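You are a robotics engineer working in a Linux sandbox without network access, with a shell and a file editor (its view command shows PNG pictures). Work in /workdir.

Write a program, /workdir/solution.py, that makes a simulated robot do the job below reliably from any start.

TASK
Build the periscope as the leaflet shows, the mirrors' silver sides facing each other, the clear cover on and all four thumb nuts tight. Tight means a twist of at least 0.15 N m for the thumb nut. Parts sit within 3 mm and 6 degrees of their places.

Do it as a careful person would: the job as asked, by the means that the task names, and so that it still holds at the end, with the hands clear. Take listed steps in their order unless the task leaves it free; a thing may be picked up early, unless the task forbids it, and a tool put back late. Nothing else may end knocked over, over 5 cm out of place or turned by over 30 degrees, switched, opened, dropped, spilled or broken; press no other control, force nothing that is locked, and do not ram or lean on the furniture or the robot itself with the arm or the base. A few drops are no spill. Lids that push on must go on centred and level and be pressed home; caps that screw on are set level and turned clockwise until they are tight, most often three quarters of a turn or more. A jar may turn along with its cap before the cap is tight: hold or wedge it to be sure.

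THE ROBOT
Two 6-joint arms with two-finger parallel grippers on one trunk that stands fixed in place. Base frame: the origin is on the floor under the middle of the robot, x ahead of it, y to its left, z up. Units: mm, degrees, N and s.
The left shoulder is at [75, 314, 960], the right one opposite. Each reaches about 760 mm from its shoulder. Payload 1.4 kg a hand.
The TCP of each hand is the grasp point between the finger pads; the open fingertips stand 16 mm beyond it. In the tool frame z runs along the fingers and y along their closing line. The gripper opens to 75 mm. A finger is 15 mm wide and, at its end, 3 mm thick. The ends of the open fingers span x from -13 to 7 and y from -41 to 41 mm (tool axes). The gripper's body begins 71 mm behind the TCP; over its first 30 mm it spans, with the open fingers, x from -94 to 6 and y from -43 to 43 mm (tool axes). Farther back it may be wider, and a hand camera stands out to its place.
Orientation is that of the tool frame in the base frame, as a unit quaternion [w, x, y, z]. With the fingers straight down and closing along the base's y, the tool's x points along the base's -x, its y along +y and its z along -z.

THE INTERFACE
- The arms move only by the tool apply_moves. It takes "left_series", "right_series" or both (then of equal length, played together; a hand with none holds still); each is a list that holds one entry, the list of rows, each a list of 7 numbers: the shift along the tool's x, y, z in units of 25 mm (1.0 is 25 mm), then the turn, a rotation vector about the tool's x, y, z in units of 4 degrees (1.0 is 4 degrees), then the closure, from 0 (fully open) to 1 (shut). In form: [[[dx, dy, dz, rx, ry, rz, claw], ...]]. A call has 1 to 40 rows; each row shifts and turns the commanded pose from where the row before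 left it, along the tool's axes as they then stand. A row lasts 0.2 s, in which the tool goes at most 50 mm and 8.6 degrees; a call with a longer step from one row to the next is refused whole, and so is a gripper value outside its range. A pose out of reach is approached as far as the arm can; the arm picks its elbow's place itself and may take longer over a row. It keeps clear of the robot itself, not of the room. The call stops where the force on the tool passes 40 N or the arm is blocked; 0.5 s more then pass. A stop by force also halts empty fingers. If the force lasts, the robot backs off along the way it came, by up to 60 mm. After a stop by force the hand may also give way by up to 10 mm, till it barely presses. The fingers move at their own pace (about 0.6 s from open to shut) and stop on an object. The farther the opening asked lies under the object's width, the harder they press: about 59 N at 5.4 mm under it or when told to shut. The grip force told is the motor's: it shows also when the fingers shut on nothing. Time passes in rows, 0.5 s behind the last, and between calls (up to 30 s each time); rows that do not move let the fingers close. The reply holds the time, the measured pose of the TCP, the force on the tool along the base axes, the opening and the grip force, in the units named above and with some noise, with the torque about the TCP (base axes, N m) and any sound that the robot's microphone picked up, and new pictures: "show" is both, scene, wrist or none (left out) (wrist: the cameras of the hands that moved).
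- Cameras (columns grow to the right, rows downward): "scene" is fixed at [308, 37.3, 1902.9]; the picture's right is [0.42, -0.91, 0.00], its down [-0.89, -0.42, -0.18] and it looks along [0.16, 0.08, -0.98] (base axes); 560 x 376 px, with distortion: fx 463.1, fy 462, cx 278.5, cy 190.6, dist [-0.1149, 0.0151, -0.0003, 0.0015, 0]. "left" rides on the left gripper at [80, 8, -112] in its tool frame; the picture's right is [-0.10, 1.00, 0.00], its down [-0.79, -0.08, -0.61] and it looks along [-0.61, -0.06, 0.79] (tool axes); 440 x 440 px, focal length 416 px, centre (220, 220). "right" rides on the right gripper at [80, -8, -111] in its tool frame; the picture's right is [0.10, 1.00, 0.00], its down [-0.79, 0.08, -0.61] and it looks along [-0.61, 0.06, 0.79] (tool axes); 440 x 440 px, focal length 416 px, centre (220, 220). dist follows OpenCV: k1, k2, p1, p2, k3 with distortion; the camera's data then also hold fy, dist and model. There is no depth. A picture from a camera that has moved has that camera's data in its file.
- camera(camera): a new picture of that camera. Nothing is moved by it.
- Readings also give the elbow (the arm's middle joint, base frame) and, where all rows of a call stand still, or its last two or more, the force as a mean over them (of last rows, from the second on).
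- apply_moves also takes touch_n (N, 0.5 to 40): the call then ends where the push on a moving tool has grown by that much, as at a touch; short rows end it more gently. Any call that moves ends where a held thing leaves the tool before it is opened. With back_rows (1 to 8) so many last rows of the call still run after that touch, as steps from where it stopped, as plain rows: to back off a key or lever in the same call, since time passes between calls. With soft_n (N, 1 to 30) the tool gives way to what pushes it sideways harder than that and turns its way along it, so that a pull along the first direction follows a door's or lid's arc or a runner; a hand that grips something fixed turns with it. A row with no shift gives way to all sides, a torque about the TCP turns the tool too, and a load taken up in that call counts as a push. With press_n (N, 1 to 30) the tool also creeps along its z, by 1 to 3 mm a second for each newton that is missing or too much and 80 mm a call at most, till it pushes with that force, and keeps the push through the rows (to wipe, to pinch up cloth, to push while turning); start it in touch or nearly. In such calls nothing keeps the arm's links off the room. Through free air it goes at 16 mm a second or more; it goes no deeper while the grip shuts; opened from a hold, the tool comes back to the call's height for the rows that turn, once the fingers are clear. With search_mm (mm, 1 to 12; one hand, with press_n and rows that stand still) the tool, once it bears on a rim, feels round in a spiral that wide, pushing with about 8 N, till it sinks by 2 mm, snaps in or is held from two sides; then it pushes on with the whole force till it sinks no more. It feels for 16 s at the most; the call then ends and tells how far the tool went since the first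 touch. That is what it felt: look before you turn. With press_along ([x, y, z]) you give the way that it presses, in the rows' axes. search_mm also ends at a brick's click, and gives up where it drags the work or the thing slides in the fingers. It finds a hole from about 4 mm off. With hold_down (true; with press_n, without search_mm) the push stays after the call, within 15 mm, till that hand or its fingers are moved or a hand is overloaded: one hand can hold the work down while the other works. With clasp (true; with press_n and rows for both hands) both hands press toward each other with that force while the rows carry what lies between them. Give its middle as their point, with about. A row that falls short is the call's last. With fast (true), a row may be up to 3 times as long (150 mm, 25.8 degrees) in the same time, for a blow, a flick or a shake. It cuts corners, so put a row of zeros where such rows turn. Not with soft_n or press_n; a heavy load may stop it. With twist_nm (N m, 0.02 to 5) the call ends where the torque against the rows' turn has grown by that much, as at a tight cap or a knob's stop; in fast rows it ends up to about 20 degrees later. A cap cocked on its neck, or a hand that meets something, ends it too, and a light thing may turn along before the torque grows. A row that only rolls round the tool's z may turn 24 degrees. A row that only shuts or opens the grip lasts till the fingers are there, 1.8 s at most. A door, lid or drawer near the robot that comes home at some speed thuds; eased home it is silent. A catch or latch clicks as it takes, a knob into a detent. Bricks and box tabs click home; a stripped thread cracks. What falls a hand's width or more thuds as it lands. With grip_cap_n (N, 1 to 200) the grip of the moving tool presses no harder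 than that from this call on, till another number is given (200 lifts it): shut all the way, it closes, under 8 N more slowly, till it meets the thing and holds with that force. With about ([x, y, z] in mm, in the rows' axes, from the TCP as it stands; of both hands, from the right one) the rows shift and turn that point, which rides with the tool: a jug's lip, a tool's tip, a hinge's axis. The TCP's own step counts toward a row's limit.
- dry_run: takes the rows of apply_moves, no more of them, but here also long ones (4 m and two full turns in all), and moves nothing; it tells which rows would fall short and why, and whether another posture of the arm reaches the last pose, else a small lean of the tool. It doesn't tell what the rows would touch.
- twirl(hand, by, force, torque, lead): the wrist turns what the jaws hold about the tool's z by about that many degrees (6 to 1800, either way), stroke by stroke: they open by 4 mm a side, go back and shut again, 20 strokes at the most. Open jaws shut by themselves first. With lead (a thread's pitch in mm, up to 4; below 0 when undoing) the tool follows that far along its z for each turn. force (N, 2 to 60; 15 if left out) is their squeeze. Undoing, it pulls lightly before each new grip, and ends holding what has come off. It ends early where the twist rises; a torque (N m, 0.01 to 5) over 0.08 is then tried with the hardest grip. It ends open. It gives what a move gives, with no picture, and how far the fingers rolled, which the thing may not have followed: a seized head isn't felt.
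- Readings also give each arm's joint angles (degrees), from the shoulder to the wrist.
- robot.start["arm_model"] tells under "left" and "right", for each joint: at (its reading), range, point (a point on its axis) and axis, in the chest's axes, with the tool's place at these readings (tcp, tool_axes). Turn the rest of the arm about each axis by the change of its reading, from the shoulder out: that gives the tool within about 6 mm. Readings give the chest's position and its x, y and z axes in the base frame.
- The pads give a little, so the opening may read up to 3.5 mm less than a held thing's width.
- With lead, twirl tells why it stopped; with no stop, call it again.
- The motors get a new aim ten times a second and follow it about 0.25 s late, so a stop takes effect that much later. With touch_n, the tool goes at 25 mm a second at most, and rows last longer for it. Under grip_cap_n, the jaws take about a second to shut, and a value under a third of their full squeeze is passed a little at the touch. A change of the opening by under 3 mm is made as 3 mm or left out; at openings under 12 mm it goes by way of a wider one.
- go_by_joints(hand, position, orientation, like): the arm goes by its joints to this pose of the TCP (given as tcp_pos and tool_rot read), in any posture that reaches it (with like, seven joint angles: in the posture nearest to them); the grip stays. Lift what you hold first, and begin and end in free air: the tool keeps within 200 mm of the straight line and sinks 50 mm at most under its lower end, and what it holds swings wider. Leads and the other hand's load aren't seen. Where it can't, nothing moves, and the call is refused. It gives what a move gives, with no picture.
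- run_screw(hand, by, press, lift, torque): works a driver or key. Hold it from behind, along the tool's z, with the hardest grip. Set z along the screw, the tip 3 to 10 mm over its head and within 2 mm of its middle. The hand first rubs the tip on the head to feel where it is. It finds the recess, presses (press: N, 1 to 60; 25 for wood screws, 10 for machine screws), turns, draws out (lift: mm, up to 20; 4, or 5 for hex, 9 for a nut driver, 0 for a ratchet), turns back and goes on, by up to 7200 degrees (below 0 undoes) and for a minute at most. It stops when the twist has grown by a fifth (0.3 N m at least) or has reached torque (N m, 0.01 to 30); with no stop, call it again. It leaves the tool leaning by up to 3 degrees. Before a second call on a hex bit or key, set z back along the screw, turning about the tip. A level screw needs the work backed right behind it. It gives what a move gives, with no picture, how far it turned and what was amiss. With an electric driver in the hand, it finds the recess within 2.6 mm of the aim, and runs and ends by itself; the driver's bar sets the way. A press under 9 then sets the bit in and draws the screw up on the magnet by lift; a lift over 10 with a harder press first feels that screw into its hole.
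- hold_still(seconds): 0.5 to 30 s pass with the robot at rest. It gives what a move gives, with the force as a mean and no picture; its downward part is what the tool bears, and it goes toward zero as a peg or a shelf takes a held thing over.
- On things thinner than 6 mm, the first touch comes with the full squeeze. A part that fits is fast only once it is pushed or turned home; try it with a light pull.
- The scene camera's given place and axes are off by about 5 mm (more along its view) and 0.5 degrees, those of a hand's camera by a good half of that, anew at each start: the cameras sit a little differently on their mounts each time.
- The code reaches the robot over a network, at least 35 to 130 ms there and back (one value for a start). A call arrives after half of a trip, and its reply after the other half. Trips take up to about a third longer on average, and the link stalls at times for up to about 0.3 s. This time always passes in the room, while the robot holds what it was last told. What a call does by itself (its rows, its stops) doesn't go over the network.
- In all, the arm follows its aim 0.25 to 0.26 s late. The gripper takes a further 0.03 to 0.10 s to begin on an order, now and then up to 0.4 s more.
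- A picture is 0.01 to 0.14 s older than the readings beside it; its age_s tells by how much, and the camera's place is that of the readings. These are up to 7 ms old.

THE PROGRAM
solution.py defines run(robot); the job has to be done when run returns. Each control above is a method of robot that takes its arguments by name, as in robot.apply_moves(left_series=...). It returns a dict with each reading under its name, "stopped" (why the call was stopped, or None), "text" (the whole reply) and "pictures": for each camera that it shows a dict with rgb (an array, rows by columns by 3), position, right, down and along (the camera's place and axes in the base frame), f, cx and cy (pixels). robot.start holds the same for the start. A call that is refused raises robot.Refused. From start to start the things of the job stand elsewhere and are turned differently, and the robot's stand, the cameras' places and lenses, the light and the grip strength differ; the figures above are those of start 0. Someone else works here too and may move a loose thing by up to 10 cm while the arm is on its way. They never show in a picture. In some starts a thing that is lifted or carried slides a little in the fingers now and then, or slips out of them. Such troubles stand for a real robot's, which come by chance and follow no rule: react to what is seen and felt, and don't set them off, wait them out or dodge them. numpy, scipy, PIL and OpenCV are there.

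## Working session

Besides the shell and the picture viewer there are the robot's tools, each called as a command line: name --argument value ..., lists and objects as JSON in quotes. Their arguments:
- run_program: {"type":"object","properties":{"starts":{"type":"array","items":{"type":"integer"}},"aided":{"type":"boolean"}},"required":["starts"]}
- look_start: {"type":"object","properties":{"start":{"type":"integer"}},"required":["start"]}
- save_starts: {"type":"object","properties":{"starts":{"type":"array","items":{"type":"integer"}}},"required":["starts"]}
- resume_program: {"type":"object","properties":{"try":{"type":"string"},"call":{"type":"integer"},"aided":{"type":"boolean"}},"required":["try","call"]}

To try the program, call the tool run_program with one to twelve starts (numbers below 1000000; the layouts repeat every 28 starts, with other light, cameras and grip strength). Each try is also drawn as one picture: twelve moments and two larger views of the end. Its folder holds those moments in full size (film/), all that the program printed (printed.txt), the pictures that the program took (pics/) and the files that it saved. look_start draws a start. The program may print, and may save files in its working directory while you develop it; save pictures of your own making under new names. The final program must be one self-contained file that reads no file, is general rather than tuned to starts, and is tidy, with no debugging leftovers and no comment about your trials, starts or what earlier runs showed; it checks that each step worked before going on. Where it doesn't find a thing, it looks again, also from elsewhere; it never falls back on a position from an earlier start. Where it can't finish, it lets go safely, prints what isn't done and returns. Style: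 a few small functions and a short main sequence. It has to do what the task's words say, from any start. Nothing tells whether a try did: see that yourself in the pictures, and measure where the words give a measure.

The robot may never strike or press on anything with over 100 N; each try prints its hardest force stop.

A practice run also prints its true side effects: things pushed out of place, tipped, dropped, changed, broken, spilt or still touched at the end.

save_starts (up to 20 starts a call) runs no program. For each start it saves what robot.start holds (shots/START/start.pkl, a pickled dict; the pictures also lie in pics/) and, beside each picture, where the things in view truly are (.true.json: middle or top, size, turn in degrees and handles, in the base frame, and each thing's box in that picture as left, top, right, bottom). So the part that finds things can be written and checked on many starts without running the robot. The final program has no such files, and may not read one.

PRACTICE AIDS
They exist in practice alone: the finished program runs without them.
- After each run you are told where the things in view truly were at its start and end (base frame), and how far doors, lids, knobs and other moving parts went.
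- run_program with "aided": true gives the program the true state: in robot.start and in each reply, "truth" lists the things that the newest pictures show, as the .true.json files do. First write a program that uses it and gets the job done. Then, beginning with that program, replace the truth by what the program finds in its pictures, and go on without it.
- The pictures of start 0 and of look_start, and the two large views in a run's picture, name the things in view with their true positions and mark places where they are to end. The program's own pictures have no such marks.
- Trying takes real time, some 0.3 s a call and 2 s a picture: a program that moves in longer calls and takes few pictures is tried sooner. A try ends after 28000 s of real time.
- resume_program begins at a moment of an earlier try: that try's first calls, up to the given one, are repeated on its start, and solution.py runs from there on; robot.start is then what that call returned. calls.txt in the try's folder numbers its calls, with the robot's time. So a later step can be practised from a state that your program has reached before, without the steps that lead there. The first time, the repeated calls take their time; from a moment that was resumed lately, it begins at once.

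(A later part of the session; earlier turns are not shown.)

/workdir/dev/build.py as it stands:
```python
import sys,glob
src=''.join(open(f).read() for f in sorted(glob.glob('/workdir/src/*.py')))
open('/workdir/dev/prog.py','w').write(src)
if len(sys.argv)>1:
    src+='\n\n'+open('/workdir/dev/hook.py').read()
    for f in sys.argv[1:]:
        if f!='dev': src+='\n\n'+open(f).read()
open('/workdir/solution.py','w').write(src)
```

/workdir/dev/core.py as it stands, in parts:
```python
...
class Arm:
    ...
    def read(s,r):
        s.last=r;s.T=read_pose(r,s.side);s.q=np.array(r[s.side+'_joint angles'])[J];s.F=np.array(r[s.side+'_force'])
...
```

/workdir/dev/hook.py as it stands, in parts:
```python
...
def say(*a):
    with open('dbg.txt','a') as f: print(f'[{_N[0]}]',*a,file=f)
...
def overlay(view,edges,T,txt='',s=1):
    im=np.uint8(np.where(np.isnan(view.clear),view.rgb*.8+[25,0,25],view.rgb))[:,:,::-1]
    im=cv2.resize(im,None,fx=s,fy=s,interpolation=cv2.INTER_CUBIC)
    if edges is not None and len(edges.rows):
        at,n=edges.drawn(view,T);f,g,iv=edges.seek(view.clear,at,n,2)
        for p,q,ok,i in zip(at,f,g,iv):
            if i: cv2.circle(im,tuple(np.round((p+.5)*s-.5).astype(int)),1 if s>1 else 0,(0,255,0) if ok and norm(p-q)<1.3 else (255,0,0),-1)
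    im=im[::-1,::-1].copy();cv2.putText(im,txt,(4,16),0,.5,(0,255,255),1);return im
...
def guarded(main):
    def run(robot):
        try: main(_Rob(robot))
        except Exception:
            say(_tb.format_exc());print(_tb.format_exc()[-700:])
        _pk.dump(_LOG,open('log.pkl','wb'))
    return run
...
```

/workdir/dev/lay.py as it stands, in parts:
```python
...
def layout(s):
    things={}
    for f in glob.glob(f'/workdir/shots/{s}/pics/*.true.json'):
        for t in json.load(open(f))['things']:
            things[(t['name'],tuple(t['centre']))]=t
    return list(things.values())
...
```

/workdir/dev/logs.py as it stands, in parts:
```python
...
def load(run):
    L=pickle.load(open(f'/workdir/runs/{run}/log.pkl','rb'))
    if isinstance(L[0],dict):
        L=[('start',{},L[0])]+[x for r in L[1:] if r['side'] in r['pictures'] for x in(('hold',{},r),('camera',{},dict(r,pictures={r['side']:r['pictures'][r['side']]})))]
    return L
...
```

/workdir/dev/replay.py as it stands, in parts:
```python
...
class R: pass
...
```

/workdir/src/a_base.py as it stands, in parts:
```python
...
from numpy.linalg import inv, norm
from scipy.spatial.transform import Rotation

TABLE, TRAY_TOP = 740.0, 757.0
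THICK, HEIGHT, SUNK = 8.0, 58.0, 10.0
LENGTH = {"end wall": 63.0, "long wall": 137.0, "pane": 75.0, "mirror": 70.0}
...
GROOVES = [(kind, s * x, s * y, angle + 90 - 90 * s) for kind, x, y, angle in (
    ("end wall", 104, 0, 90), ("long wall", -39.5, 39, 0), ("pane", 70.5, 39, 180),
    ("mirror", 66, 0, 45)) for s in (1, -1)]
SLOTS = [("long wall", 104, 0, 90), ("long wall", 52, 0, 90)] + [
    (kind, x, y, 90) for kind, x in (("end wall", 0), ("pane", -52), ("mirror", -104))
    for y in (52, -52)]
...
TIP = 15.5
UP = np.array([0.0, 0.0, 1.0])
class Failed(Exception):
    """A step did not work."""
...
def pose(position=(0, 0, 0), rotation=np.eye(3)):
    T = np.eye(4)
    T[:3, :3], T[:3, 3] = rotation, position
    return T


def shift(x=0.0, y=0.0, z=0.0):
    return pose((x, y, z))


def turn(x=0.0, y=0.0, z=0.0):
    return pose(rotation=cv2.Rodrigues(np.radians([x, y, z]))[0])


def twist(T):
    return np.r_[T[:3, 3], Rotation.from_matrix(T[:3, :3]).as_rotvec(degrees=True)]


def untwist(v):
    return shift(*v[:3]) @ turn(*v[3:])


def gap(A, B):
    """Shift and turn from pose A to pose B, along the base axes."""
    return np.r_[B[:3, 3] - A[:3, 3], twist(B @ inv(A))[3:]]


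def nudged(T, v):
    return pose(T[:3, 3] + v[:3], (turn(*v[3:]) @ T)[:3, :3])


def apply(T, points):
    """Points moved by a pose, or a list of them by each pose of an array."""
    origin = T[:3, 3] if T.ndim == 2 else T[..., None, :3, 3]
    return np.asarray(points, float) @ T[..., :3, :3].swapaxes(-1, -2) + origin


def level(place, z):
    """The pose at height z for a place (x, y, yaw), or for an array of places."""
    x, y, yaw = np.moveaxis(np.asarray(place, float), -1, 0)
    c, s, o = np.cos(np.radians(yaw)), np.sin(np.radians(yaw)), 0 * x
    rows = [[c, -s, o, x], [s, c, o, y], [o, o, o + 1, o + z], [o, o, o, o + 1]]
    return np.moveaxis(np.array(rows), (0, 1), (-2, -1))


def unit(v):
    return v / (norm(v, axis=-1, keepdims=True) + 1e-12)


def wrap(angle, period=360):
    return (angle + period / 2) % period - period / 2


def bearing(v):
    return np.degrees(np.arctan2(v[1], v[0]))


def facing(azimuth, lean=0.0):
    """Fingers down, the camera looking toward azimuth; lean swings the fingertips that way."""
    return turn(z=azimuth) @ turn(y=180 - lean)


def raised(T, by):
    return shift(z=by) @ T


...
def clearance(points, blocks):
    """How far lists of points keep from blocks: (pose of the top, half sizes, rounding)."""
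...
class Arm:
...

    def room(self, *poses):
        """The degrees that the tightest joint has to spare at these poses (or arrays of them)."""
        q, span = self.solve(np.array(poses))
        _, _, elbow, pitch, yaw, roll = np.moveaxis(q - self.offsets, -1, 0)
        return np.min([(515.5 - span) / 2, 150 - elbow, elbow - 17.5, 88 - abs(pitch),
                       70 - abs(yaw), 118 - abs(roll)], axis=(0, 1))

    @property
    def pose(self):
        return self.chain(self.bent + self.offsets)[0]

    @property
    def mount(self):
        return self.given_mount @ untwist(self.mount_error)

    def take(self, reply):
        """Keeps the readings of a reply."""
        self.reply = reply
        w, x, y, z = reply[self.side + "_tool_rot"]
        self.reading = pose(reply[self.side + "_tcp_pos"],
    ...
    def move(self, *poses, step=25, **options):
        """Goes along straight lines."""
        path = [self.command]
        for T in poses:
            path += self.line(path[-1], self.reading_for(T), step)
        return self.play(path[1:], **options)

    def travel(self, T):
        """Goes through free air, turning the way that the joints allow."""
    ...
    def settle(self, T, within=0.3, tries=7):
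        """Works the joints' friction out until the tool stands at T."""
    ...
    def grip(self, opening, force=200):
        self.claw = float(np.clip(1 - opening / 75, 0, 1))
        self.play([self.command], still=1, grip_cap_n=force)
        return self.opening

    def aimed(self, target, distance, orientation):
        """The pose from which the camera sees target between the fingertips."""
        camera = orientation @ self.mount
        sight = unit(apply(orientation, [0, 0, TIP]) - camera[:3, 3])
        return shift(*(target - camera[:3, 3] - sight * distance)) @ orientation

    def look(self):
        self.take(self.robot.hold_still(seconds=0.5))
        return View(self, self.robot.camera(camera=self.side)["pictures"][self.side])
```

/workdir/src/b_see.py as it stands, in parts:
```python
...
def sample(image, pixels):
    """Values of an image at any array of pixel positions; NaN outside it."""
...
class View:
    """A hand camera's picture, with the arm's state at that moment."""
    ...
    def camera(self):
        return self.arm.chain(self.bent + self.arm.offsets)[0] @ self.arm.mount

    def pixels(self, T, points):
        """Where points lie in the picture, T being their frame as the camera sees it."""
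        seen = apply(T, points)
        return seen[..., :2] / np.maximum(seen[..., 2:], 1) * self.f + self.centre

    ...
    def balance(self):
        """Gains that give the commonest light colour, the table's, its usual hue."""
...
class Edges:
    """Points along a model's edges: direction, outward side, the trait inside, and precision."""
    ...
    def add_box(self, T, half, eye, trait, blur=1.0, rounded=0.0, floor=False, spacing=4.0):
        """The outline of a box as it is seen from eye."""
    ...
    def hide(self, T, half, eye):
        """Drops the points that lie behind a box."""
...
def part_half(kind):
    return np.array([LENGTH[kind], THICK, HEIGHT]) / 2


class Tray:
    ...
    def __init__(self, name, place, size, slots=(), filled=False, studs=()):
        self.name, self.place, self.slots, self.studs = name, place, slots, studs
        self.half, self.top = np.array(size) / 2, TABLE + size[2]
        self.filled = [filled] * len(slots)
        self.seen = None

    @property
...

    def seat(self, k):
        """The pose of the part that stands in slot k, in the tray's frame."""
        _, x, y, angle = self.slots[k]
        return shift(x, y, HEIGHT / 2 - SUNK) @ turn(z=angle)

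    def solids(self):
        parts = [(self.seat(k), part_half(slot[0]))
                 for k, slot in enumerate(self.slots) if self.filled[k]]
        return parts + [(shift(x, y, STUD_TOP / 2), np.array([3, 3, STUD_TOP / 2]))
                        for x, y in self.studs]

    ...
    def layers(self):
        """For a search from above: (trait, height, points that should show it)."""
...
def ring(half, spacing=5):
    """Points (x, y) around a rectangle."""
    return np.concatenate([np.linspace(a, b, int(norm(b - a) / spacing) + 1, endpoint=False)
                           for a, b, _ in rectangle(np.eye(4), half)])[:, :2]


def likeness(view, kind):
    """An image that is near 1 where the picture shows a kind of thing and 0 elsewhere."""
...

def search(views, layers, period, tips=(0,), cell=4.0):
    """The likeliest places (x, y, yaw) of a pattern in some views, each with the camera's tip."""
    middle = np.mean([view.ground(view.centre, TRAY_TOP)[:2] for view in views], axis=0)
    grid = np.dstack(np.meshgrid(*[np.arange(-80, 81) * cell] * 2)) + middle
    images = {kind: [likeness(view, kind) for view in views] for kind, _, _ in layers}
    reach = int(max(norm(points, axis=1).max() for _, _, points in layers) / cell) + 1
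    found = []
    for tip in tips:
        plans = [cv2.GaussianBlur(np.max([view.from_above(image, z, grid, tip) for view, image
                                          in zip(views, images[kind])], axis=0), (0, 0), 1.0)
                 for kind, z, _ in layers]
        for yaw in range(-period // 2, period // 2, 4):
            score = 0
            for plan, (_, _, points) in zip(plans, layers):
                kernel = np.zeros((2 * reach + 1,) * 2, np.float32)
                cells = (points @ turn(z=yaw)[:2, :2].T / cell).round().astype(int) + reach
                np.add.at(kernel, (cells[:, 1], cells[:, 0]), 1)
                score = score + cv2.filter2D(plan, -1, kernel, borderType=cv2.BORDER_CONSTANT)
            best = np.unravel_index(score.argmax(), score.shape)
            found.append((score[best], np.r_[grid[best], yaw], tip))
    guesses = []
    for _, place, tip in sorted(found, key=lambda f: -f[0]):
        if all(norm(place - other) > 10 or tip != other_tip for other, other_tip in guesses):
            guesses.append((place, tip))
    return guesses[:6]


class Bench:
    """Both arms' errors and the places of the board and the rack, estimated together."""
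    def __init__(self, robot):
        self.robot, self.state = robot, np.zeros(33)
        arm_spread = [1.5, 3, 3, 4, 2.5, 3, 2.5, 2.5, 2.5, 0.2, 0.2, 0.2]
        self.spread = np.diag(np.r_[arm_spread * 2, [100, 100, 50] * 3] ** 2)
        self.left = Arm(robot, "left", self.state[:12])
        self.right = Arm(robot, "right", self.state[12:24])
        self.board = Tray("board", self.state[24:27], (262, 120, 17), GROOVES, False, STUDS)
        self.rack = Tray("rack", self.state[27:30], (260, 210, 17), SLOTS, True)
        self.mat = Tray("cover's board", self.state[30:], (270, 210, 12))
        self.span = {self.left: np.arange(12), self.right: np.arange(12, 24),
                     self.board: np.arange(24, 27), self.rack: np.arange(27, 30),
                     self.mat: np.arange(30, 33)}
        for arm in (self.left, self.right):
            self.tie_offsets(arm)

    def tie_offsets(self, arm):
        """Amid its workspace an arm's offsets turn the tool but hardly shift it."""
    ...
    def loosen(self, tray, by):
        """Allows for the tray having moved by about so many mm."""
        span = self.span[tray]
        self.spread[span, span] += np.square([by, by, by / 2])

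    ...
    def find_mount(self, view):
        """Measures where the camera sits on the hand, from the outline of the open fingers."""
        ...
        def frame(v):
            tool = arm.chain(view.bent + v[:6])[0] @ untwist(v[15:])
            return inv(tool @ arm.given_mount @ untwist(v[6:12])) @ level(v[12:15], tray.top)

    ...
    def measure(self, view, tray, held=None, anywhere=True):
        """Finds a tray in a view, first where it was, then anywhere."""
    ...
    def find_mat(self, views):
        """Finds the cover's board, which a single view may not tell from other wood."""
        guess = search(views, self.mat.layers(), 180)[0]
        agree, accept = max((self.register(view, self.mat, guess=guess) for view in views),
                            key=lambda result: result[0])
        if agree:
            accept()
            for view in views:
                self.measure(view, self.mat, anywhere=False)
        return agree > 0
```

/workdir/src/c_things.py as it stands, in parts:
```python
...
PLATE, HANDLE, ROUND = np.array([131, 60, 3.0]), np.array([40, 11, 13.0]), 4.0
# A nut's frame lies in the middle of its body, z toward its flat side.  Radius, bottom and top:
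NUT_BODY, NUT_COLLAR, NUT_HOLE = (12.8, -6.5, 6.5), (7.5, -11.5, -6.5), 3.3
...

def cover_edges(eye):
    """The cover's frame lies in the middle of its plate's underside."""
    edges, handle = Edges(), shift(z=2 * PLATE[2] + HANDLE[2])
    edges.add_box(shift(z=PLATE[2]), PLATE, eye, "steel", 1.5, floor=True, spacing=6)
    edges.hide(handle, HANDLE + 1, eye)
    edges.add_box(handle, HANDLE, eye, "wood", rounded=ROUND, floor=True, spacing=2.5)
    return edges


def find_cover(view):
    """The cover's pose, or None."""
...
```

```bash
cd /workdir; python - <<'E'
s=open('src/a_base.py').read()
s=s.replace('''    def aimed(self, target''','''    def above(self, T, height):
        """T raised, and leaning outward as far as the arm needs to get there."""
        axis = unit(np.cross(T[:3, 3] - self.root, UP))
        poses = np.array([nudged(T, np.r_[UP * height, axis * lean]) for lean in range(0, 45, 3)])
        return poses[np.minimum(self.room(poses), 3).argmax()]

    def aimed(self, target''')
s=s.replace('''    def look(self):
        self.take(self.robot.hold_still(seconds=0.5))
        return View(self, self.robot.camera(camera=self.side)["pictures"][self.side])
''','''    def look(self):
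        self.take(self.robot.hold_still(seconds=0.5))
        return View(self, self.robot.camera(camera=self.side)["pictures"][self.side])

    def look_at(self, target, distance, aside=0):
        """A view of a point, as nearly from above as the arm can get it."""
        out = bearing(target - self.root)
        poses = np.array([self.aimed(target, distance, facing(out + aside * share, lean))
                          for share in (1, 0.5) for lean in range(0, 36, 5)])
        self.travel(self.above(poses[np.minimum(self.room(poses), 3).argmax()], 0))
        return self.look()
''')
open('src/a_base.py','w').write(s)
s=open('src/b_see.py').read()
s=s.replace('''        self.filled = [filled] * len(slots)
        self.seen = None
''','''        self.filled, self.covered = [filled] * len(slots), False
        self.seen = None
''')
s=s.replace('''    def seat(self, k):''','''    @property
    def block(self):
        return self.pose, self.half, 0

    def seat(self, k):''')
s=s.replace('''def search(views, layers, period, tips=(0,), cell=4.0):''','''def search(views, layers, period, tips=(0,), away=(), cell=4.0):''')
s=s.replace('''            best = np.unravel_index(score.argmax(), score.shape)
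            found.append''','''            for tray in away:
                score[norm(grid - tray.place[:2], axis=2) < 150] = 0
            best = np.unravel_index(score.argmax(), score.shape)
            found.append''')
s=s.replace('''guess = search(views, self.mat.layers(), 180)[0]''','''guess = search(views, self.mat.layers(), 180, away=(self.board, self.rack))[0]''')
s=s.replace('''        for arm in (self.left, self.right):
            self.tie_offsets(arm)
''','''        self.cover, self.home, self.mirror_turned = None, None, {}
        for arm in (self.left, self.right):
            self.tie_offsets(arm)
''')
open('src/b_see.py','w').write(s)
E
cat > src/d_move.py <<'E'


# ---------------------------------------------------------------- looking around

# Where the hands look from: x, y, azimuth.  The right hand's are mirrored.
LOOKOUTS = [(300, 300, 0), (330, 130, -20), (330, 260, -55), (330, 400, 10), (400, 380, 0),
            (280, 150, -55), (250, 400, 35), (230, 250, -10)]


def rest(arm):
    """Takes an arm out of the other's way."""
    T = shift(200, 1.55 * arm.root[1], 990) @ facing(0)
    if norm(gap(arm.pose, T)[:3]) > 40:
        arm.travel(T)


def choose(bench, arm):
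    rest(bench.left if arm is bench.right else bench.right)
    return arm


def sweep(bench, arm):
    """Yields views of one half of the table."""
    side = np.sign(choose(bench, arm).root[1])
    for x, y, azimuth in LOOKOUTS:
        arm.travel(arm.above(shift(x, side * y, 990) @ facing(side * azimuth), 0))
        yield arm.look()


def calibrate(bench, arm):
    """Measures the camera's colour cast and its place on the hand."""
    for view in sweep(bench, arm):
        if bench.find_mount(view):
            arm.balance = view.balance()
            return
    raise Failed(f"the {arm.side} camera does not show the fingers clearly")


def find_tray(bench, arm, tray, held=None):
    """Finds a tray anew: from around where it was, then from everywhere."""
    for aside in (0, 40, -40) if tray.seen is not None else ():
        if bench.measure(arm.look_at(tray.pose[:3, 3], 360, aside), tray, held):
            return
    if not any(bench.measure(view, tray, held) for view in sweep(bench, arm)):
        raise Failed(f"the {tray.name} is not to be seen")


def survey(bench):
    left, right, board, rack = bench.left, bench.right, bench.board, bench.rack
    calibrate(bench, left)
    find_tray(bench, left, rack)
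    for aside in (30, -30):
        view = left.look_at(rack.pose[:3, 3], 330, aside)
        bench.measure(view, rack)
        for k in np.flatnonzero([slot[0] == "mirror" for slot in SLOTS]):
            bench.mirror_turned[k] = red_side(view, rack.pose @ rack.seat(k)) > 0
    bench.home = rack.place.copy()
    for arm in (left, right):
        if arm is right:
            calibrate(bench, right)
        find_tray(bench, arm, board)
        for aside in (40, -40):
            bench.measure(arm.look_at(board.pose[:3, 3], 310, aside), board)
    views = []
    for view in sweep(bench, right):
        views.append(view)
        if len(views) >= 4 and bench.find_mat(views):
            return look_for_cover(bench)
    raise Failed("the cover's board is not to be seen")


def look_for_cover(bench):
    arm, middle = choose(bench, bench.right), bench.mat.pose[:3, 3]
    spots = [middle + [x, y, 0] for x, y in ((0, 40), (-90, 90), (70, 90), (-80, -60), (70, -60))]
    for spot in spots if bench.cover is None else [bench.cover[:3, 3]] + spots:
        cover = find_cover(arm.look_at(spot, 320))
        if cover is not None:
            bench.cover = cover
            return
    raise Failed("the cover is not to be seen")


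def approach(bench, arm, tray, T, heights, held=None):
    """Comes down over a pose T in a tray's frame, measuring the tray at each height."""
    arm.travel(arm.above(tray.pose @ T, heights[0]))
    for k, height in enumerate(heights):
        before = tray.pose @ T
        if k:
            arm.move(*[arm.above(tray.seen @ T, h) for h in np.linspace(heights[k - 1], height, 4)[1:]])
        seen = bench.measure(arm.look(), tray, held, anywhere=False)
        if not seen and k == 0 or norm(gap(before, tray.pose @ T)[:3]) > 12:
            leave(arm, heights[0] - height)
            find_tray(bench, arm, tray, held)
            raise Failed(f"the {tray.name} was not where it had been")


def leave(arm, height):
    """Rises from where the hand is."""
    start = arm.pose
    arm.move(*[arm.above(start, h) for h in np.linspace(0, height, 6)[1:]])


# ---------------------------------------------------------------- sliding the board and the rack

def part_hold(flip, lean):
    """The tool's pose in the frame of a wall, pane or mirror that it holds by the top."""
    return turn(z=flip) @ shift(-4, 0, HEIGHT / 2 - 20 + TIP) @ facing(0, lean)


def cover_hold(flip, lean):
    return turn(z=flip) @ shift(-4, 0, 2 * PLATE[2] + 6 + TIP) @ facing(0, lean)


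def handholds(tray):
    """Ways to take hold of a tray: the tool's pose in its frame, the width held, the opening."""
    ways = list(product((0, 10, 20), (0, 180)))
    if tray.covered:
        return [(COVER_SEAT @ cover_hold(flip, lean), 2 * HANDLE[1], 45) for lean, flip in ways]
    if any(tray.filled):
        return [(tray.seat(k) @ part_hold(flip, lean), THICK, 24) for lean, flip in ways
                for k in np.flatnonzero(tray.filled)]
    return [(turn(z=side) @ shift(x, 51.75, TIP - 7) @ facing(flip, lean), 16.5, 21.5)
            for lean, flip in ways for side in (0, 180) for x in (-10, -35, 15)]


def route(bench, tray, suits):
    """The shortest free way, as a list of places, to a place whose pose suits."""
    blocks = [other.block for other in (bench.board, bench.rack, bench.mat) if other is not tray]
    if tray is bench.board:
        blocks.append((shift(-35) @ level(bench.home, TRAY_TOP), bench.rack.half + [35, 0, 0], 0))
    if not bench.board.covered:
        blocks.append((raised(bench.cover, 30), PLATE, 0))
    steps = [np.arange(-20, 21) * 10, np.arange(-20, 21) * 10, np.arange(-32, 33) * 6]
    places = np.stack(np.meshgrid(*steps, indexing="ij"), -1) + tray.place
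    outline = np.pad(ring(tray.half, 20), ((0, 0), (0, 1)))
    clear = np.array([clearance(apply(level(slab, TABLE), outline), blocks) for slab in places])
    start = (20, 20, 32)
    on_table = (places[..., 0] > min(bench.home[0] - 110, tray.place[0]) - 1) & (
        places[..., 0] < max(bench.home[0], tray.place[0]) + 1)
    free = on_table & (clear > min(12, clear[start] - 2))
    front = np.zeros_like(free)
    front[start] = True
    wave = np.where(front, 0, -1)
    while front.any():
        cells = np.argwhere(front & (clear > 12))
        good = cells[suits(level(places[tuple(cells.T)], tray.top))] if len(cells) else []
        if len(good):
            way = [good[norm(good - start, axis=1).argmin()]]
            for count in range(wave.max() - 1, -1, -1):
                near = np.argwhere(wave == count)
                near = near[abs(near - way[-1]).max(1) == 1]
                straight = start + (way[-1] - start) * count / (count + 1)
                way.append(near[norm(near - straight, axis=1).argmin()])
            return places[tuple(np.array(way[::-1]).T)]
        front = binary_dilation(front, np.ones((3, 3, 3))) & free & (wave < 0)
        wave[front] = wave.max() + 1
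    raise Failed(f"there is no room to move the {tray.name}")


def drag(bench, tray, places):
    """Slides a tray along as much of a way as one grip allows."""
    poses, options = level(places, tray.top), []
    for arm, (T, width, opening) in product((bench.left, bench.right), handholds(tray)):
        room = np.minimum.accumulate(arm.room(poses @ T, raised(poses @ T, 20)))
        count = int((room > 3).sum())
        options.append(((count, min(room[count - 1], 10)), arm, T, width, opening))
    (count, _), arm, T, width, opening = max(options, key=lambda option: option[0])
    if count < 2:
        raise Failed(f"the {tray.name} is out of reach")
    choose(bench, arm).claw = 0.0
    approach(bench, arm, tray, T, (115, 40))
    grasp(arm, tray.seen @ T, 25, width, opening)
    arm.move(*[P @ inv(poses[0]) @ tray.seen @ T for P in poses[1:count]], step=8)
    tray.place[:] = twist(arm.pose @ inv(T))[[0, 1]].tolist() + [bearing((arm.pose @ inv(T))[:3, 0])]
    bench.loosen(tray, 6)
    release(arm, opening, 115)
    arm.claw = 0.0
    find_tray(bench, arm, tray)


def bring(bench, tray, suits):
    """Slides a tray until suits(its pose, degrees to spare) holds."""
    for _ in range(6):
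        if suits(tray.pose[None], 2.5)[0]:
            return
        drag(bench, tray, route(bench, tray, lambda poses: suits(poses, 6)))
    raise Failed(f"the {tray.name} could not be brought into reach")


def grasp(arm, T, height, width, opening):
    """Comes straight down to T and grips a thing of this width."""
    arm.claw = 1 - opening / 75
    arm.move(arm.above(T, height), still=3)
    arm.move(raised(T, 12))
    arm.settle(raised(T, 12), 0.6, 3)
    arm.move(T, step=8)
    arm.settle(T, 0.5, 3)
    stood = arm.pose
    if stood[2, 3] > T[2, 3] + 3.5 or not width - 3.5 < arm.grip(0) < width + 1.5:
        release(arm, opening, 100)
        raise Failed("the grip missed")
    return stood


def release(arm, opening, height):
    arm.settle(arm.pose)
    arm.grip(opening)
    leave(arm, height)
E
cat > src/e_parts.py <<'E'


# ---------------------------------------------------------------- walls, panes and mirrors

def part_ways(bench, groove):
    """Ways to fill a groove: the slot, and the tool's poses in the rack's and the board's frame."""
    kind, rack = GROOVES[groove][0], bench.rack
    ways = []
    for lean, slot, flip, half_turn in product((0, 10, 20), np.flatnonzero(rack.filled), (0, 180),
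                                               (False, True)):
        if SLOTS[slot][0] == kind and bench.mirror_turned.get(slot, half_turn) == half_turn:
            ways.append((slot, rack.seat(slot) @ part_hold(flip, lean),
                         bench.board.seat(groove) @ part_hold(flip + 180 * half_turn, lean)))
    return ways


def slot_room(arm, rack_poses, T):
    return arm.room(rack_poses @ T, raised(rack_poses @ T, 20))


def groove_room(arm, board_poses, T):
    return arm.room(*[raised(board_poses @ T @ turn(y=pitch), height)
                      for pitch, height in product((5, -5), (0, 55))])


def board_suits(bench, poses, spare):
    """At which of these poses of the board the arms can fill its grooves and put on the cover."""
    rack = bench.rack.pose
    good = np.max([bench.right.room(raised(poses @ T, 25)) for _, T in cover_ways(bench)], 0) > spare
    for groove in np.flatnonzero(np.logical_not(bench.board.filled)):
        ways = part_ways(bench, groove)
        near = [way for way in ways if slot_room(bench.left, rack, way[1]) > 4]
        good &= np.max([groove_room(bench.left, poses, T) for _, _, T in near or ways], 0) > spare
    return good


def insert(bench, tray, k, T, sway):
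    """Sets the held part into slot k, where the tool will have pose T: one corner goes in first,
    slides to the slot's end, and the rest is lowered after it."""
    arm, kind, seat = bench.left, tray.slots[k][0], tray.seat(k)
    toward = -seat[:3, 3] if kind == "pane" else T[:3, 0]
    lead = np.sign(toward @ seat[:3, 0] + 1e-6)
    corner = seat @ shift(lead * LENGTH[kind] / 2, 0, -HEIGHT / 2)

    def tool(inset, aside, height, pitch):
        return corner @ shift(-lead * inset, aside, height) @ turn(y=lead * pitch) @ inv(corner) @ T

    approach(bench, arm, tray, tool(6, 0, 0, 5), (100, 65, 16), (inv(T) @ seat, part_half(kind) + 2))
    arm.settle(tray.seen @ tool(6, 0, 13, 5))
    path = [(6, 0, 5.5, 5)] + [(6, aside * sway, 5.5, 5) for aside in (1, -1, 0)]
    path += [(6, 0, 4.5, 5), (-2.5, 0, 4.5, 5), (-2.5, 0, 4.5, 2.5), (-2, 0, 4.5, 0), (0, 0, 2, 0)]
    arm.move(*[tray.seen @ tool(*point) for point in path], step=2)
    if gap(tray.seen @ T, arm.pose)[2] < 6.5:
        arm.move(tray.seen @ tool(0, 0, -3.5, 0), step=2)
    bench.loosen(tray, 3)
    return gap(tray.seen @ T, arm.pose)[2] < 3.5


def set_part(bench, groove):
    arm, rack, board = bench.left, bench.rack, bench.board
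    bring(bench, board, lambda poses, spare: board_suits(bench, poses, spare))
    ways = [way for way in part_ways(bench, groove) if groove_room(arm, board.pose, way[2]) > 2]
    bring(bench, rack, lambda poses, spare: np.max(
        [slot_room(arm, poses, T) for _, T, _ in ways], 0) > spare)
    slot, pick, put = max(ways, key=lambda way: min(
        slot_room(arm, rack.pose, way[1]), groove_room(arm, board.pose, way[2]), 6))
    choose(bench, arm).claw = 0.4
    approach(bench, arm, rack, pick, (100, 35))
    stood = grasp(arm, rack.seen @ pick, 25, THICK, 28)
    miss = twist(inv(rack.seen @ pick) @ stood) * [1, 0, 1, 0, 1, 0]
    leave(arm, 100)
    rack.filled[slot] = False
    bench.loosen(rack, 1.5)
    for sway in (1.5, 2.5, 3.5):
        if insert(bench, board, groove, put @ untwist(miss), sway):
            break
        leave(arm, 80)
    else:
        raise Failed(f"the {GROOVES[groove][0]} does not go into its groove")
    release(arm, 20, 95)
    board.filled[groove] = True
    arm.grip(75)
    view = arm.look()
    bench.measure(view, board)
    return seating(view, board, groove)


# ---------------------------------------------------------------- the cover

def cover_ways(bench):
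    """Ways to carry the cover: the tool's poses in the cover's and in the board's frame."""
    ways = [(cover_hold(flip, lean), COVER_SEAT @ cover_hold(other, lean))
            for lean, flip, other in product((0, 10, 20, 30), (0, 180), (0, 180))]
    return [way for way in ways if bench.right.room(raised(bench.cover @ way[0], 15)) > 3] or ways


def fit_cover(bench):
    arm, board = bench.right, bench.board
    bring(bench, board, lambda poses, spare: board_suits(bench, poses, spare))
    look_for_cover(bench)
    pick, put = max(cover_ways(bench), key=lambda way: min(arm.room(raised(board.pose @ way[1], 25)), 6))
    arm.travel(arm.above(bench.cover @ pick, 110))
    for height in (80, 30):
        arm.move(arm.above(bench.cover @ pick, height))
        bench.cover, share = locate([arm.look()], cover_edges, bench.cover, [3, 3, 2, 1, 1, 1.5])
        if share < 0.5:
            leave(arm, 110 - height)
            raise Failed("the cover was not where it had been")
    stood = grasp(arm, bench.cover @ pick, 25, 2 * HANDLE[1], 50)
    put = put @ untwist(twist(inv(bench.cover @ pick) @ stood) * [1, 0, 1, 0, 1, 0])
    arm.move(raised(stood, 15))
    leave(arm, 115)
    held = (inv(put) @ COVER_SEAT @ shift(z=2 * PLATE[2] + HANDLE[2]), HANDLE + 2)
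    approach(bench, arm, board, put, (60, 26), held)
    arm.settle(raised(board.seen @ put, 22))
    arm.move(raised(board.seen @ put, 11), step=3)
    for radius in (0, 1.5, 3):
        if gap(board.seen @ put, arm.pose)[2] > 13.5:
            arm.move(*[shift(*turn(z=a)[:2, 0] * radius, 11) @ board.seen @ put for a in range(0, 361, 45)])
    arm.move(raised(board.seen @ put, -3), step=3)
    height = gap(board.seen @ put, arm.pose)[2]
    release(arm, 50, 80)
    board.covered = True
    arm.claw = 0
    bench.loosen(board, 3)
    return height
E
python - <<'E'
s=open('/workdir/src/a_base.py').read()
s=s.replace("from scipy.spatial","from scipy.ndimage import binary_dilation\nfrom scipy.spatial")
open('/workdir/src/a_base.py','w').write(s)
s=open('/workdir/src/c_things.py').read()
s=s.replace('''# A nut's frame''','''COVER_SEAT = shift(z=HEIGHT - SUNK)
# A nut's frame''')
s=s.replace('''def cover_edges(eye):''','''def red_side(view, T):
    """Whether the mirror at pose T has its red back toward its own +y (1) or -y (-1)."""
    side = np.sign(apply(inv(T), view.camera[:3, 3])[1])
    face = [(x, side * THICK / 2, z) for x, z in product(range(-24, 25, 6), range(0, 22, 4))]
    red = np.nanmean(sample(likeness(view, "mirror"), view.pixels(inv(view.camera) @ T, face)))
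    return side if red > 0.5 else -side


def seating(view, tray, k):
    """How the part in slot k stands off its seat, and how well the picture shows it."""
    kind, seat = tray.slots[k][0], tray.seat(k)

    def model(eye):
        edges = Edges()
        edges.add_box(shift(z=SUNK / 2), part_half(kind) - UP * SUNK / 2, eye, kind, rounded=1.0,
                      spacing=2)
        for T, half in tray.solids():
            edges.hide(inv(seat) @ T, half + 1.0, eye)
        return edges

    T, share = locate([view], model, tray.seen @ seat, [0.5, 0.4, 4, 2, 3, 0.3], (14, 9, 6))
    return twist(inv(tray.seen @ seat) @ T), share


def cover_edges(eye):''')
open('/workdir/src/c_things.py','w').write(s)
E
cat > dev/e5.py <<'E'
def main(robot):
    b=Bench(robot)
    survey(b);say('SURVEY',b.board.place,b.rack.place,b.mat.place,b.cover[:3,3],b.mirror_turned,b.left.offsets,b.right.offsets)
    for g in range(8):
        for k in range(3):
            try: say('PART',g,GROOVES[g][0],set_part(b,g));break
            except Failed as e:
                say('FAILED',e)
                if b.left.opening<10: return
        if g==3: bring(b,b.rack,lambda P,sp:(norm(P[:,:2,3]-b.home[:2],axis=1)<30-3*sp)&(P[:,:2,0]@b.rack.pose[:2,0]>-2)&(abs(wrap(bearing(P[:,:2,0].T)-b.home[2]))<10-sp))
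    say('COVER',fit_cover(b))
    find_tray(b,b.right,b.board)
run=guarded(main)
E
cat >> dev/hook.py <<'E'
def _wrap(name,fmt):
    f=globals()[name]
    def g(*a,**k):
        r=f(*a,**k);say(name,*fmt(r,*a,**k));return r
    globals()[name]=g
_wrap('route',lambda r,b,t,s:(t.name,len(r),r[0],r[-1]))
_wrap('grasp',lambda r,arm,T,*a:(arm.side[0],gap(T,r),arm.opening))
_wrap('insert',lambda r,b,t,k,T,*a:(r,twist(inv(t.seen@T)@b.left.pose),b.left.force))
_locate=locate
def locate(views,model,*a,**k):
    r=_locate(views,model,*a,**k)
    if model is not nut_edges: cv2.imwrite(f'o{_N[0]:04d}_loc.jpg',overlay(*_LAST[:3],f'{_N[0]} {r[1]:.2f}'))
    return r
E
python dev/build.py dev/e5.py; cd dev; cat > t4.py <<'E'
from replay import *
import time
L=load('010_start7');r=R();r.start=L[0][2]
for s in range(28):
    b=Bench(r);Y=lay.layout(s);g=lambda n:(lambda t:np.r_[t['centre'][:2],t['yaw']].astype(float))(lay.get(Y,n)[0])
    b.board.place[:]=g('grooved');b.rack.place[:]=g('rack')+[0,0,90];b.mat.place[:]=g('cover board')+[0,0,90];b.cover=level(g('periscope cover'),752);b.home=b.rack.place.copy();b.mirror_turned={6:False,7:False}
    t0=time.time();o=''
    try:
        w=route(b,b.board,lambda P:board_suits(b,P,6));P=level(w,757)
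        c=max((int((np.minimum.accumulate(a.room(P@T,raised(P@T,20)))>3).sum()),a.side) for a in(b.left,b.right) for T,_,_ in handholds(b.board))
        o+=f'{w[0]} -> {w[-1]} n {len(w)} {c}';b.board.place[:]=w[-1]
        b.rack.filled[1]=False
        ways=[way for way in part_ways(b,3) if groove_room(b.left,b.board.pose,way[2])>2]
        w=route(b,b.rack,lambda P:np.max([slot_room(b.left,P,T) for _,T,_ in ways],0)>6);o+=f' rack {w[-1]-w[0]}'
    except Failed as e: o+=str(e)
    print(s,o,'%.1f'%(time.time()-t0))
E
python t4.py
```

```text
0 [ 558.  157. -163.] -> [ 478.  117. -145.] n 9 (9, 'left') rack [-50.  20. -30.] 2.9
1 [552.  76. -56.] -> [452.  86. -92.] n 11 (11, 'left') rack [-20.  10. -12.] 3.1
2 [597.  52. -93.] -> [ 467.   82. -135.] n 14 (14, 'left') rack [-20.  10. -12.] 3.4
3 [ 503. -124.   89.] -> [373. -34.  17.] n 14 (14, 'right') rack [0. 0. 0.] 3.2
4 [ 504. -125.   89.] -> [354. -15. 173.] n 16 (16, 'right') rack [0. 0. 0.] 3.0
5 [554. -14. -73.] -> [ 444.   46. -151.] n 14 (14, 'right') rack [-50.  50. -30.] 3.4
6 [537. -39.  74.] -> [417.  11.  20.] n 13 (13, 'right') rack [-20.   0.  12.] 3.2
7 [503.  10.  96.] -> [423.  20.  54.] n 9 (9, 'right') rack [0. 0. 0.] 2.7
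8 [537.  22. -97.] -> [ 447.   52. -151.] n 10 (10, 'right') rack [-50.   0.  30.] 3.0
9 [ 590.   11. -118.] -> [ 440.   41. -142.] n 16 (16, 'right') rack [-50.  30. -30.] 3.7
10 [582. -55.   4.] -> [442.  45.  28.] n 15 (15, 'right') rack [-50.   0.  30.] 3.5
11 [539. 110. -34.] -> [449. 120.  14.] n 10 (10, 'left') rack [-50.   0. -30.] 3.0
12 [479.  23. -72.] -> [439.  63. -96.] n 5 (5, 'right') rack [0. 0. 0.] 2.4
13 [522.  39. 104.] -> [452.  79.  80.] n 8 (8, 'right') rack [-20.   0. -12.] 2.6
14 [ 583.  -65. -180.] -> [ 443.   45. -150.] n 15 (15, 'right') rack [-50.   0.  30.] 3.6
15 [511.  49. 102.] -> [451.  89.  90.] n 7 (7, 'right') rack [-20.  10. -12.] 2.6
16 there is no room to move the board 4.4
17 [489.  76. -33.] -> [429.  96.   3.] n 7 (7, 'right') rack [-20.   0. -12.] 2.7
18 [492. 107. 158.] -> [442. 117. 188.] n 6 (6, 'right') rack [-20.   0. -12.] 2.5
19 [580.   3.  44.] -> [440.  43.  38.] n 15 (15, 'right') rack [-50.  30. -30.] 3.7
20 [501.  59. -80.] -> [451.  79. -98.] n 6 (6, 'right') rack [-20.   0. -12.] 2.6
21 [550. -65.  84.] -> [390.  35. 174.] n 17 (14, 'right') rack [0. 0. 0.] 3.4
22 [597.  35.  28.] -> [447.  55.  28.] n 16 (16, 'left') rack [-50.  40. -30.] 3.8
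23 [494.  48. 105.] -> [444.  78.  99.] n 6 (6, 'right') rack [-20.   0. -12.] 2.6
24 [521.  37. 131.] -> [451.  87.  89.] n 8 (8, 'right') rack [-20.  10. -12.] 2.8
25 [492.  59. -63.] -> [442.  79. -81.] n 6 (6, 'right') rack [-20.   0. -12.] 2.6
26 there is no room to move the board 3.7
27 [600.  67.   9.] -> [450.  57.  27.] n 16 (16, 'left') rack [-50.  50. -30.] 4.0
```

```bash
cd /workdir; python - <<'E'
s=open('src/d_move.py').read()
s=s.replace("min(bench.home[0] - 110, tray.place[0])","min(bench.home[0] - 125, tray.place[0])")
open('src/d_move.py','w').write(s)
s=open('src/e_parts.py').read()
s=s.replace('''def insert(bench''','''def near_home(bench, poses, within):
    """At which of these poses the rack is near where it was found, and turned as it was."""
    return (norm(poses[:, :2, 3] - bench.home[:2], axis=1) < within) & (
        abs(wrap(bearing(poses[:, :2, 0].T) - bench.home[2])) < 5 + within / 20)


def insert(bench''')
s=s.replace('''    bring(bench, rack, lambda poses, spare: np.max(
        [slot_room(arm, poses, T) for _, T, _ in ways], 0) > spare)
''','''    bring(bench, rack, lambda poses, spare: near_home(bench, poses, 130 - 5 * spare) & (
        np.max([slot_room(arm, poses, T) for _, T, _ in ways], 0) > spare))
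''')
open('src/e_parts.py','w').write(s)
s=open('dev/e5.py').read()
a=s.index("        if g==3");b=s.index("    say('COVER'")
s=s[:a]+"        if g==3: bring(b,b.rack,lambda P,sp:near_home(b,P,45-6*sp))\n"+s[b:]
open('dev/e5.py','w').write(s)
s=open('dev/t4.py').read()
s=s.replace("lambda P:np.max([slot_room(b.left,P,T) for _,T,_ in ways],0)>6","lambda P:near_home(b,P,100)&(np.max([slot_room(b.left,P,T) for _,T,_ in ways],0)>6)").replace("range(28)","(0,5,9,10,16,26,27,2,6)")
open('dev/t4.py','w').write(s)
E
python dev/build.py dev/e5.py; cd dev; python t4.py
```

```text
0 [ 558.  157. -163.] -> [ 478.  117. -145.] n 9 (9, 'left') rack [-80.   0.  -6.] 2.8
5 [554. -14. -73.] -> [ 434.   36. -139.] n 13 (13, 'right') rack [-80.   0.   6.] 3.3
9 [ 590.   11. -118.] -> [ 440.   41. -142.] n 16 (16, 'right') rack [-80.   0.   6.] 3.7
10 [582. -55.   4.] -> [442.  45.  28.] n 15 (15, 'right') rack [-80.   0.   0.] 3.5
16 [ 578.   37. -167.] -> [ 438.   37. -155.] n 15 (15, 'left') rack [-80.   0.  -6.] 3.7
26 there is no room to move the board 4.0
27 [600.  67.   9.] -> [450.  57.  27.] n 16 (16, 'left') rack [-80.   0.   6.] 5.7
2 [597.  52. -93.] -> [ 467.   82. -135.] n 14 (14, 'left') rack [-30.   0.   0.] 5.0
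6 [537. -39.  74.] -> [417.  11.  20.] n 13 (13, 'right') rack [-30.   0.   6.] 4.9
```

run_program --starts '[0,7,26]'

```text
start 0: the program ran to its end; ended at 1329 s after 1068 calls; force stops 1, the hardest at 45 N; side effects: none; picture: runs/013_start0/film.png
truly, at the start (base frame, mm): grooved periscope board middle [558.0, 157.0, 782.0], turned -163.0 degrees; long wall middle [653.0, 388.0, 776.0], turned -90.0 degrees; long wall middle [601.0, 388.0, 776.0], turned -90.0 degrees; end wall middle [549.0, 440.0, 776.0], turned -90.0 degrees; end wall middle [549.0, 336.0, 776.0], turned -90.0 degrees; window pane middle [497.0, 440.0, 776.0], turned -90.0 degrees; window pane middle [497.0, 336.0, 776.0], turned -90.0 degrees; red-backed mirror middle [445.0, 440.0, 776.0], turned -90.0 degrees; red-backed mirror middle [445.0, 336.0, 776.0], turned -90.0 degrees; periscope cover middle [550.0, -156.0, 768.0], turned 0.0 degrees; thumb nut middle [575.0, -285.0, 761.0], turned -111.0 degrees; thumb nut middle [743.0, -276.0, 749.0], turned -9.0 degrees; thumb nut middle [496.0, -309.0, 751.0], turned 102.0 degrees; thumb nut middle [646.0, -262.0, 761.0], turned -90.0 degrees; wall rack middle [549.0, 388.0, 748.0], turned -90.0 degrees; cover board middle [550.0, -192.0, 746.0], turned -90.0 degrees
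truly, at the end (base frame, mm): grooved periscope board middle [456.0, 137.0, 782.0], turned -141.0 degrees; long wall middle [636.0, 394.0, 776.0], turned -92.0 degrees; long wall middle [584.0, 396.0, 776.0], turned -92.0 degrees; end wall middle [537.0, 202.0, 777.0], turned 128.0 degrees; end wall middle [374.0, 72.0, 777.0], turned 129.0 degrees; window pane middle [486.0, 211.0, 777.0], turned -141.0 degrees; window pane middle [425.0, 63.0, 777.0], turned -141.0 degrees; red-backed mirror middle [507.0, 178.0, 777.0], turned -96.0 degrees; red-backed mirror middle [404.0, 95.0, 777.0], turned 84.0 degrees; periscope cover middle [455.0, 136.0, 822.0], turned 39.0 degrees; thumb nut middle [575.0, -285.0, 761.0], turned -111.0 degrees; thumb nut middle [743.0, -276.0, 749.0], turned -9.0 degrees; thumb nut middle [496.0, -309.0, 751.0], turned 102.0 degrees; thumb nut middle [646.0, -262.0, 761.0], turned -90.0 degrees; cover board middle [550.0, -192.0, 746.0], turned -90.0 degrees; wall rack middle [532.0, 398.0, 748.0], turned -93.0 degrees

start 7: the program ran to its end; ended at 396 s after 308 calls; force stops 0; side effects: ps window0 is still touched; picture: runs/013_start7/film.png
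truly, at the start (base frame, mm): grooved periscope board middle [503.0, 10.0, 782.0], turned 96.0 degrees; long wall middle [553.0, 288.0, 776.0], turned -90.0 degrees; long wall middle [501.0, 288.0, 776.0], turned -90.0 degrees; end wall middle [449.0, 340.0, 776.0], turned -90.0 degrees; end wall middle [449.0, 236.0, 776.0], turned -90.0 degrees; window pane middle [397.0, 340.0, 776.0], turned -90.0 degrees; window pane middle [397.0, 236.0, 776.0], turned -90.0 degrees; red-backed mirror middle [345.0, 340.0, 776.0], turned -90.0 degrees; red-backed mirror middle [345.0, 236.0, 776.0], turned -90.0 degrees; periscope cover middle [421.0, -241.0, 768.0], turned 6.0 degrees; thumb nut middle [428.0, -395.0, 749.0], turned -129.0 degrees; thumb nut middle [418.0, -346.0, 761.0], turned -143.0 degrees; thumb nut middle [360.0, -357.0, 761.0], turned -173.0 degrees; thumb nut middle [323.0, -414.0, 753.0], turned 8.0 degrees; cover board middle [425.0, -277.0, 746.0], turned -84.0 degrees; wall rack middle [449.0, 288.0, 748.0], turned -90.0 degrees
truly, at the end (base frame, mm): grooved periscope board middle [427.0, 24.0, 782.0], turned 62.0 degrees; long wall middle [480.0, 41.0, 777.0], turned 62.0 degrees; long wall middle [374.0, 7.0, 777.0], turned -118.0 degrees; end wall middle [378.0, -68.0, 777.0], turned 152.0 degrees; end wall middle [476.0, 116.0, 777.0], turned 153.0 degrees; window pane middle [426.0, -61.0, 863.0], turned -118.0 degrees; window pane middle [397.0, 236.0, 776.0], turned -90.0 degrees; red-backed mirror middle [345.0, 340.0, 776.0], turned -90.0 degrees; red-backed mirror middle [345.0, 236.0, 776.0], turned -90.0 degrees; periscope cover middle [421.0, -241.0, 768.0], turned 6.0 degrees; thumb nut middle [428.0, -395.0, 749.0],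 turned -129.0 degrees; thumb nut middle [418.0, -346.0, 761.0], turned -143.0 degrees; thumb nut middle [360.0, -357.0, 761.0], turned -173.0 degrees; thumb nut middle [323.0, -414.0, 753.0], turned 8.0 degrees; cover board middle [425.0, -277.0, 746.0], turned -84.0 degrees; periscope leaflet middle [779.0, 66.0, 873.0], turned -86.0 degrees

start 26: the program ran to its end; ended at 78 s after 54 calls; force stops 0; side effects: none; picture: runs/013_start26/film.png
truly, at the start (base frame, mm): grooved periscope board middle [563.0, -25.0, 782.0], turned 53.0 degrees; long wall middle [653.0, 238.0, 776.0], turned -90.0 degrees; long wall middle [601.0, 238.0, 776.0], turned -90.0 degrees; end wall middle [549.0, 290.0, 776.0], turned -90.0 degrees; end wall middle [549.0, 186.0, 776.0], turned -90.0 degrees; window pane middle [497.0, 290.0, 776.0], turned -90.0 degrees; window pane middle [497.0, 186.0, 776.0], turned -90.0 degrees; red-backed mirror middle [445.0, 290.0, 776.0], turned -90.0 degrees; red-backed mirror middle [445.0, 186.0, 776.0], turned -90.0 degrees; periscope cover middle [496.0, -265.0, 768.0], turned 1.0 degrees; thumb nut middle [414.0, -424.0, 761.0], turned -146.0 degrees; thumb nut middle [517.0, -442.0, 761.0], turned -176.0 degrees; thumb nut middle [560.0, -382.0, 761.0], turned 89.0 degrees; thumb nut middle [622.0, -454.0, 753.0], turned 7.0 degrees; cover board middle [523.0, -343.0, 746.0], turned -82.0 degrees; wall rack middle [549.0, 238.0, 748.0], turned -90.0 degrees
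truly, at the end (base frame, mm): grooved periscope board middle [563.0, -25.0, 782.0], turned 53.0 degrees; end wall middle [549.0, 186.0, 776.0], turned -90.0 degrees; window pane middle [497.0, 186.0, 776.0], turned -90.0 degrees; red-backed mirror middle [445.0, 186.0, 776.0], turned -90.0 degrees; periscope cover middle [496.0, -265.0, 768.0], turned 1.0 degrees; thumb nut middle [414.0, -424.0, 761.0], turned -146.0 degrees; thumb nut middle [517.0, -442.0, 761.0], turned -176.0 degrees; thumb nut middle [560.0, -382.0, 761.0], turned 89.0 degrees; thumb nut middle [622.0, -454.0, 753.0], turned 7.0 degrees; cover board middle [523.0, -343.0, 746.0], turned -82.0 degrees
ain
    say('COVER',fit_cover(b))
                ~~~~~~~~~^^^
  File "solution.py", line 1178, in fit_cover
    bring(bench, board, lambda poses, spare: board_suits(bench, poses, spare))
    ~~~~~^^^^^^^^^^^^^^^^^^^^^^^^^^^^^^^^^^^^^^^^^^^^^^^^^^^^^^^^^^^^^^^^^^^^^
  File "solution.py", line 1051, in bring
    drag(bench, tray, route(bench, tray, lambda poses: suits(poses, 6)))
                      ~~~~~^^^^^^^^^^^^^^^^^^^^^^^^^^^^^^^^^^^^^^^^^^^^
  File "solution.py", line 1256, in g
    r=f(*a,**k);say(name,*fmt(r,*a,**k));return r
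  File "solution.py", line 1022, in route
    raise Failed(f"there is no room to move the {tray.name}")
<run_path>.Failed: there is no room to move the board
```

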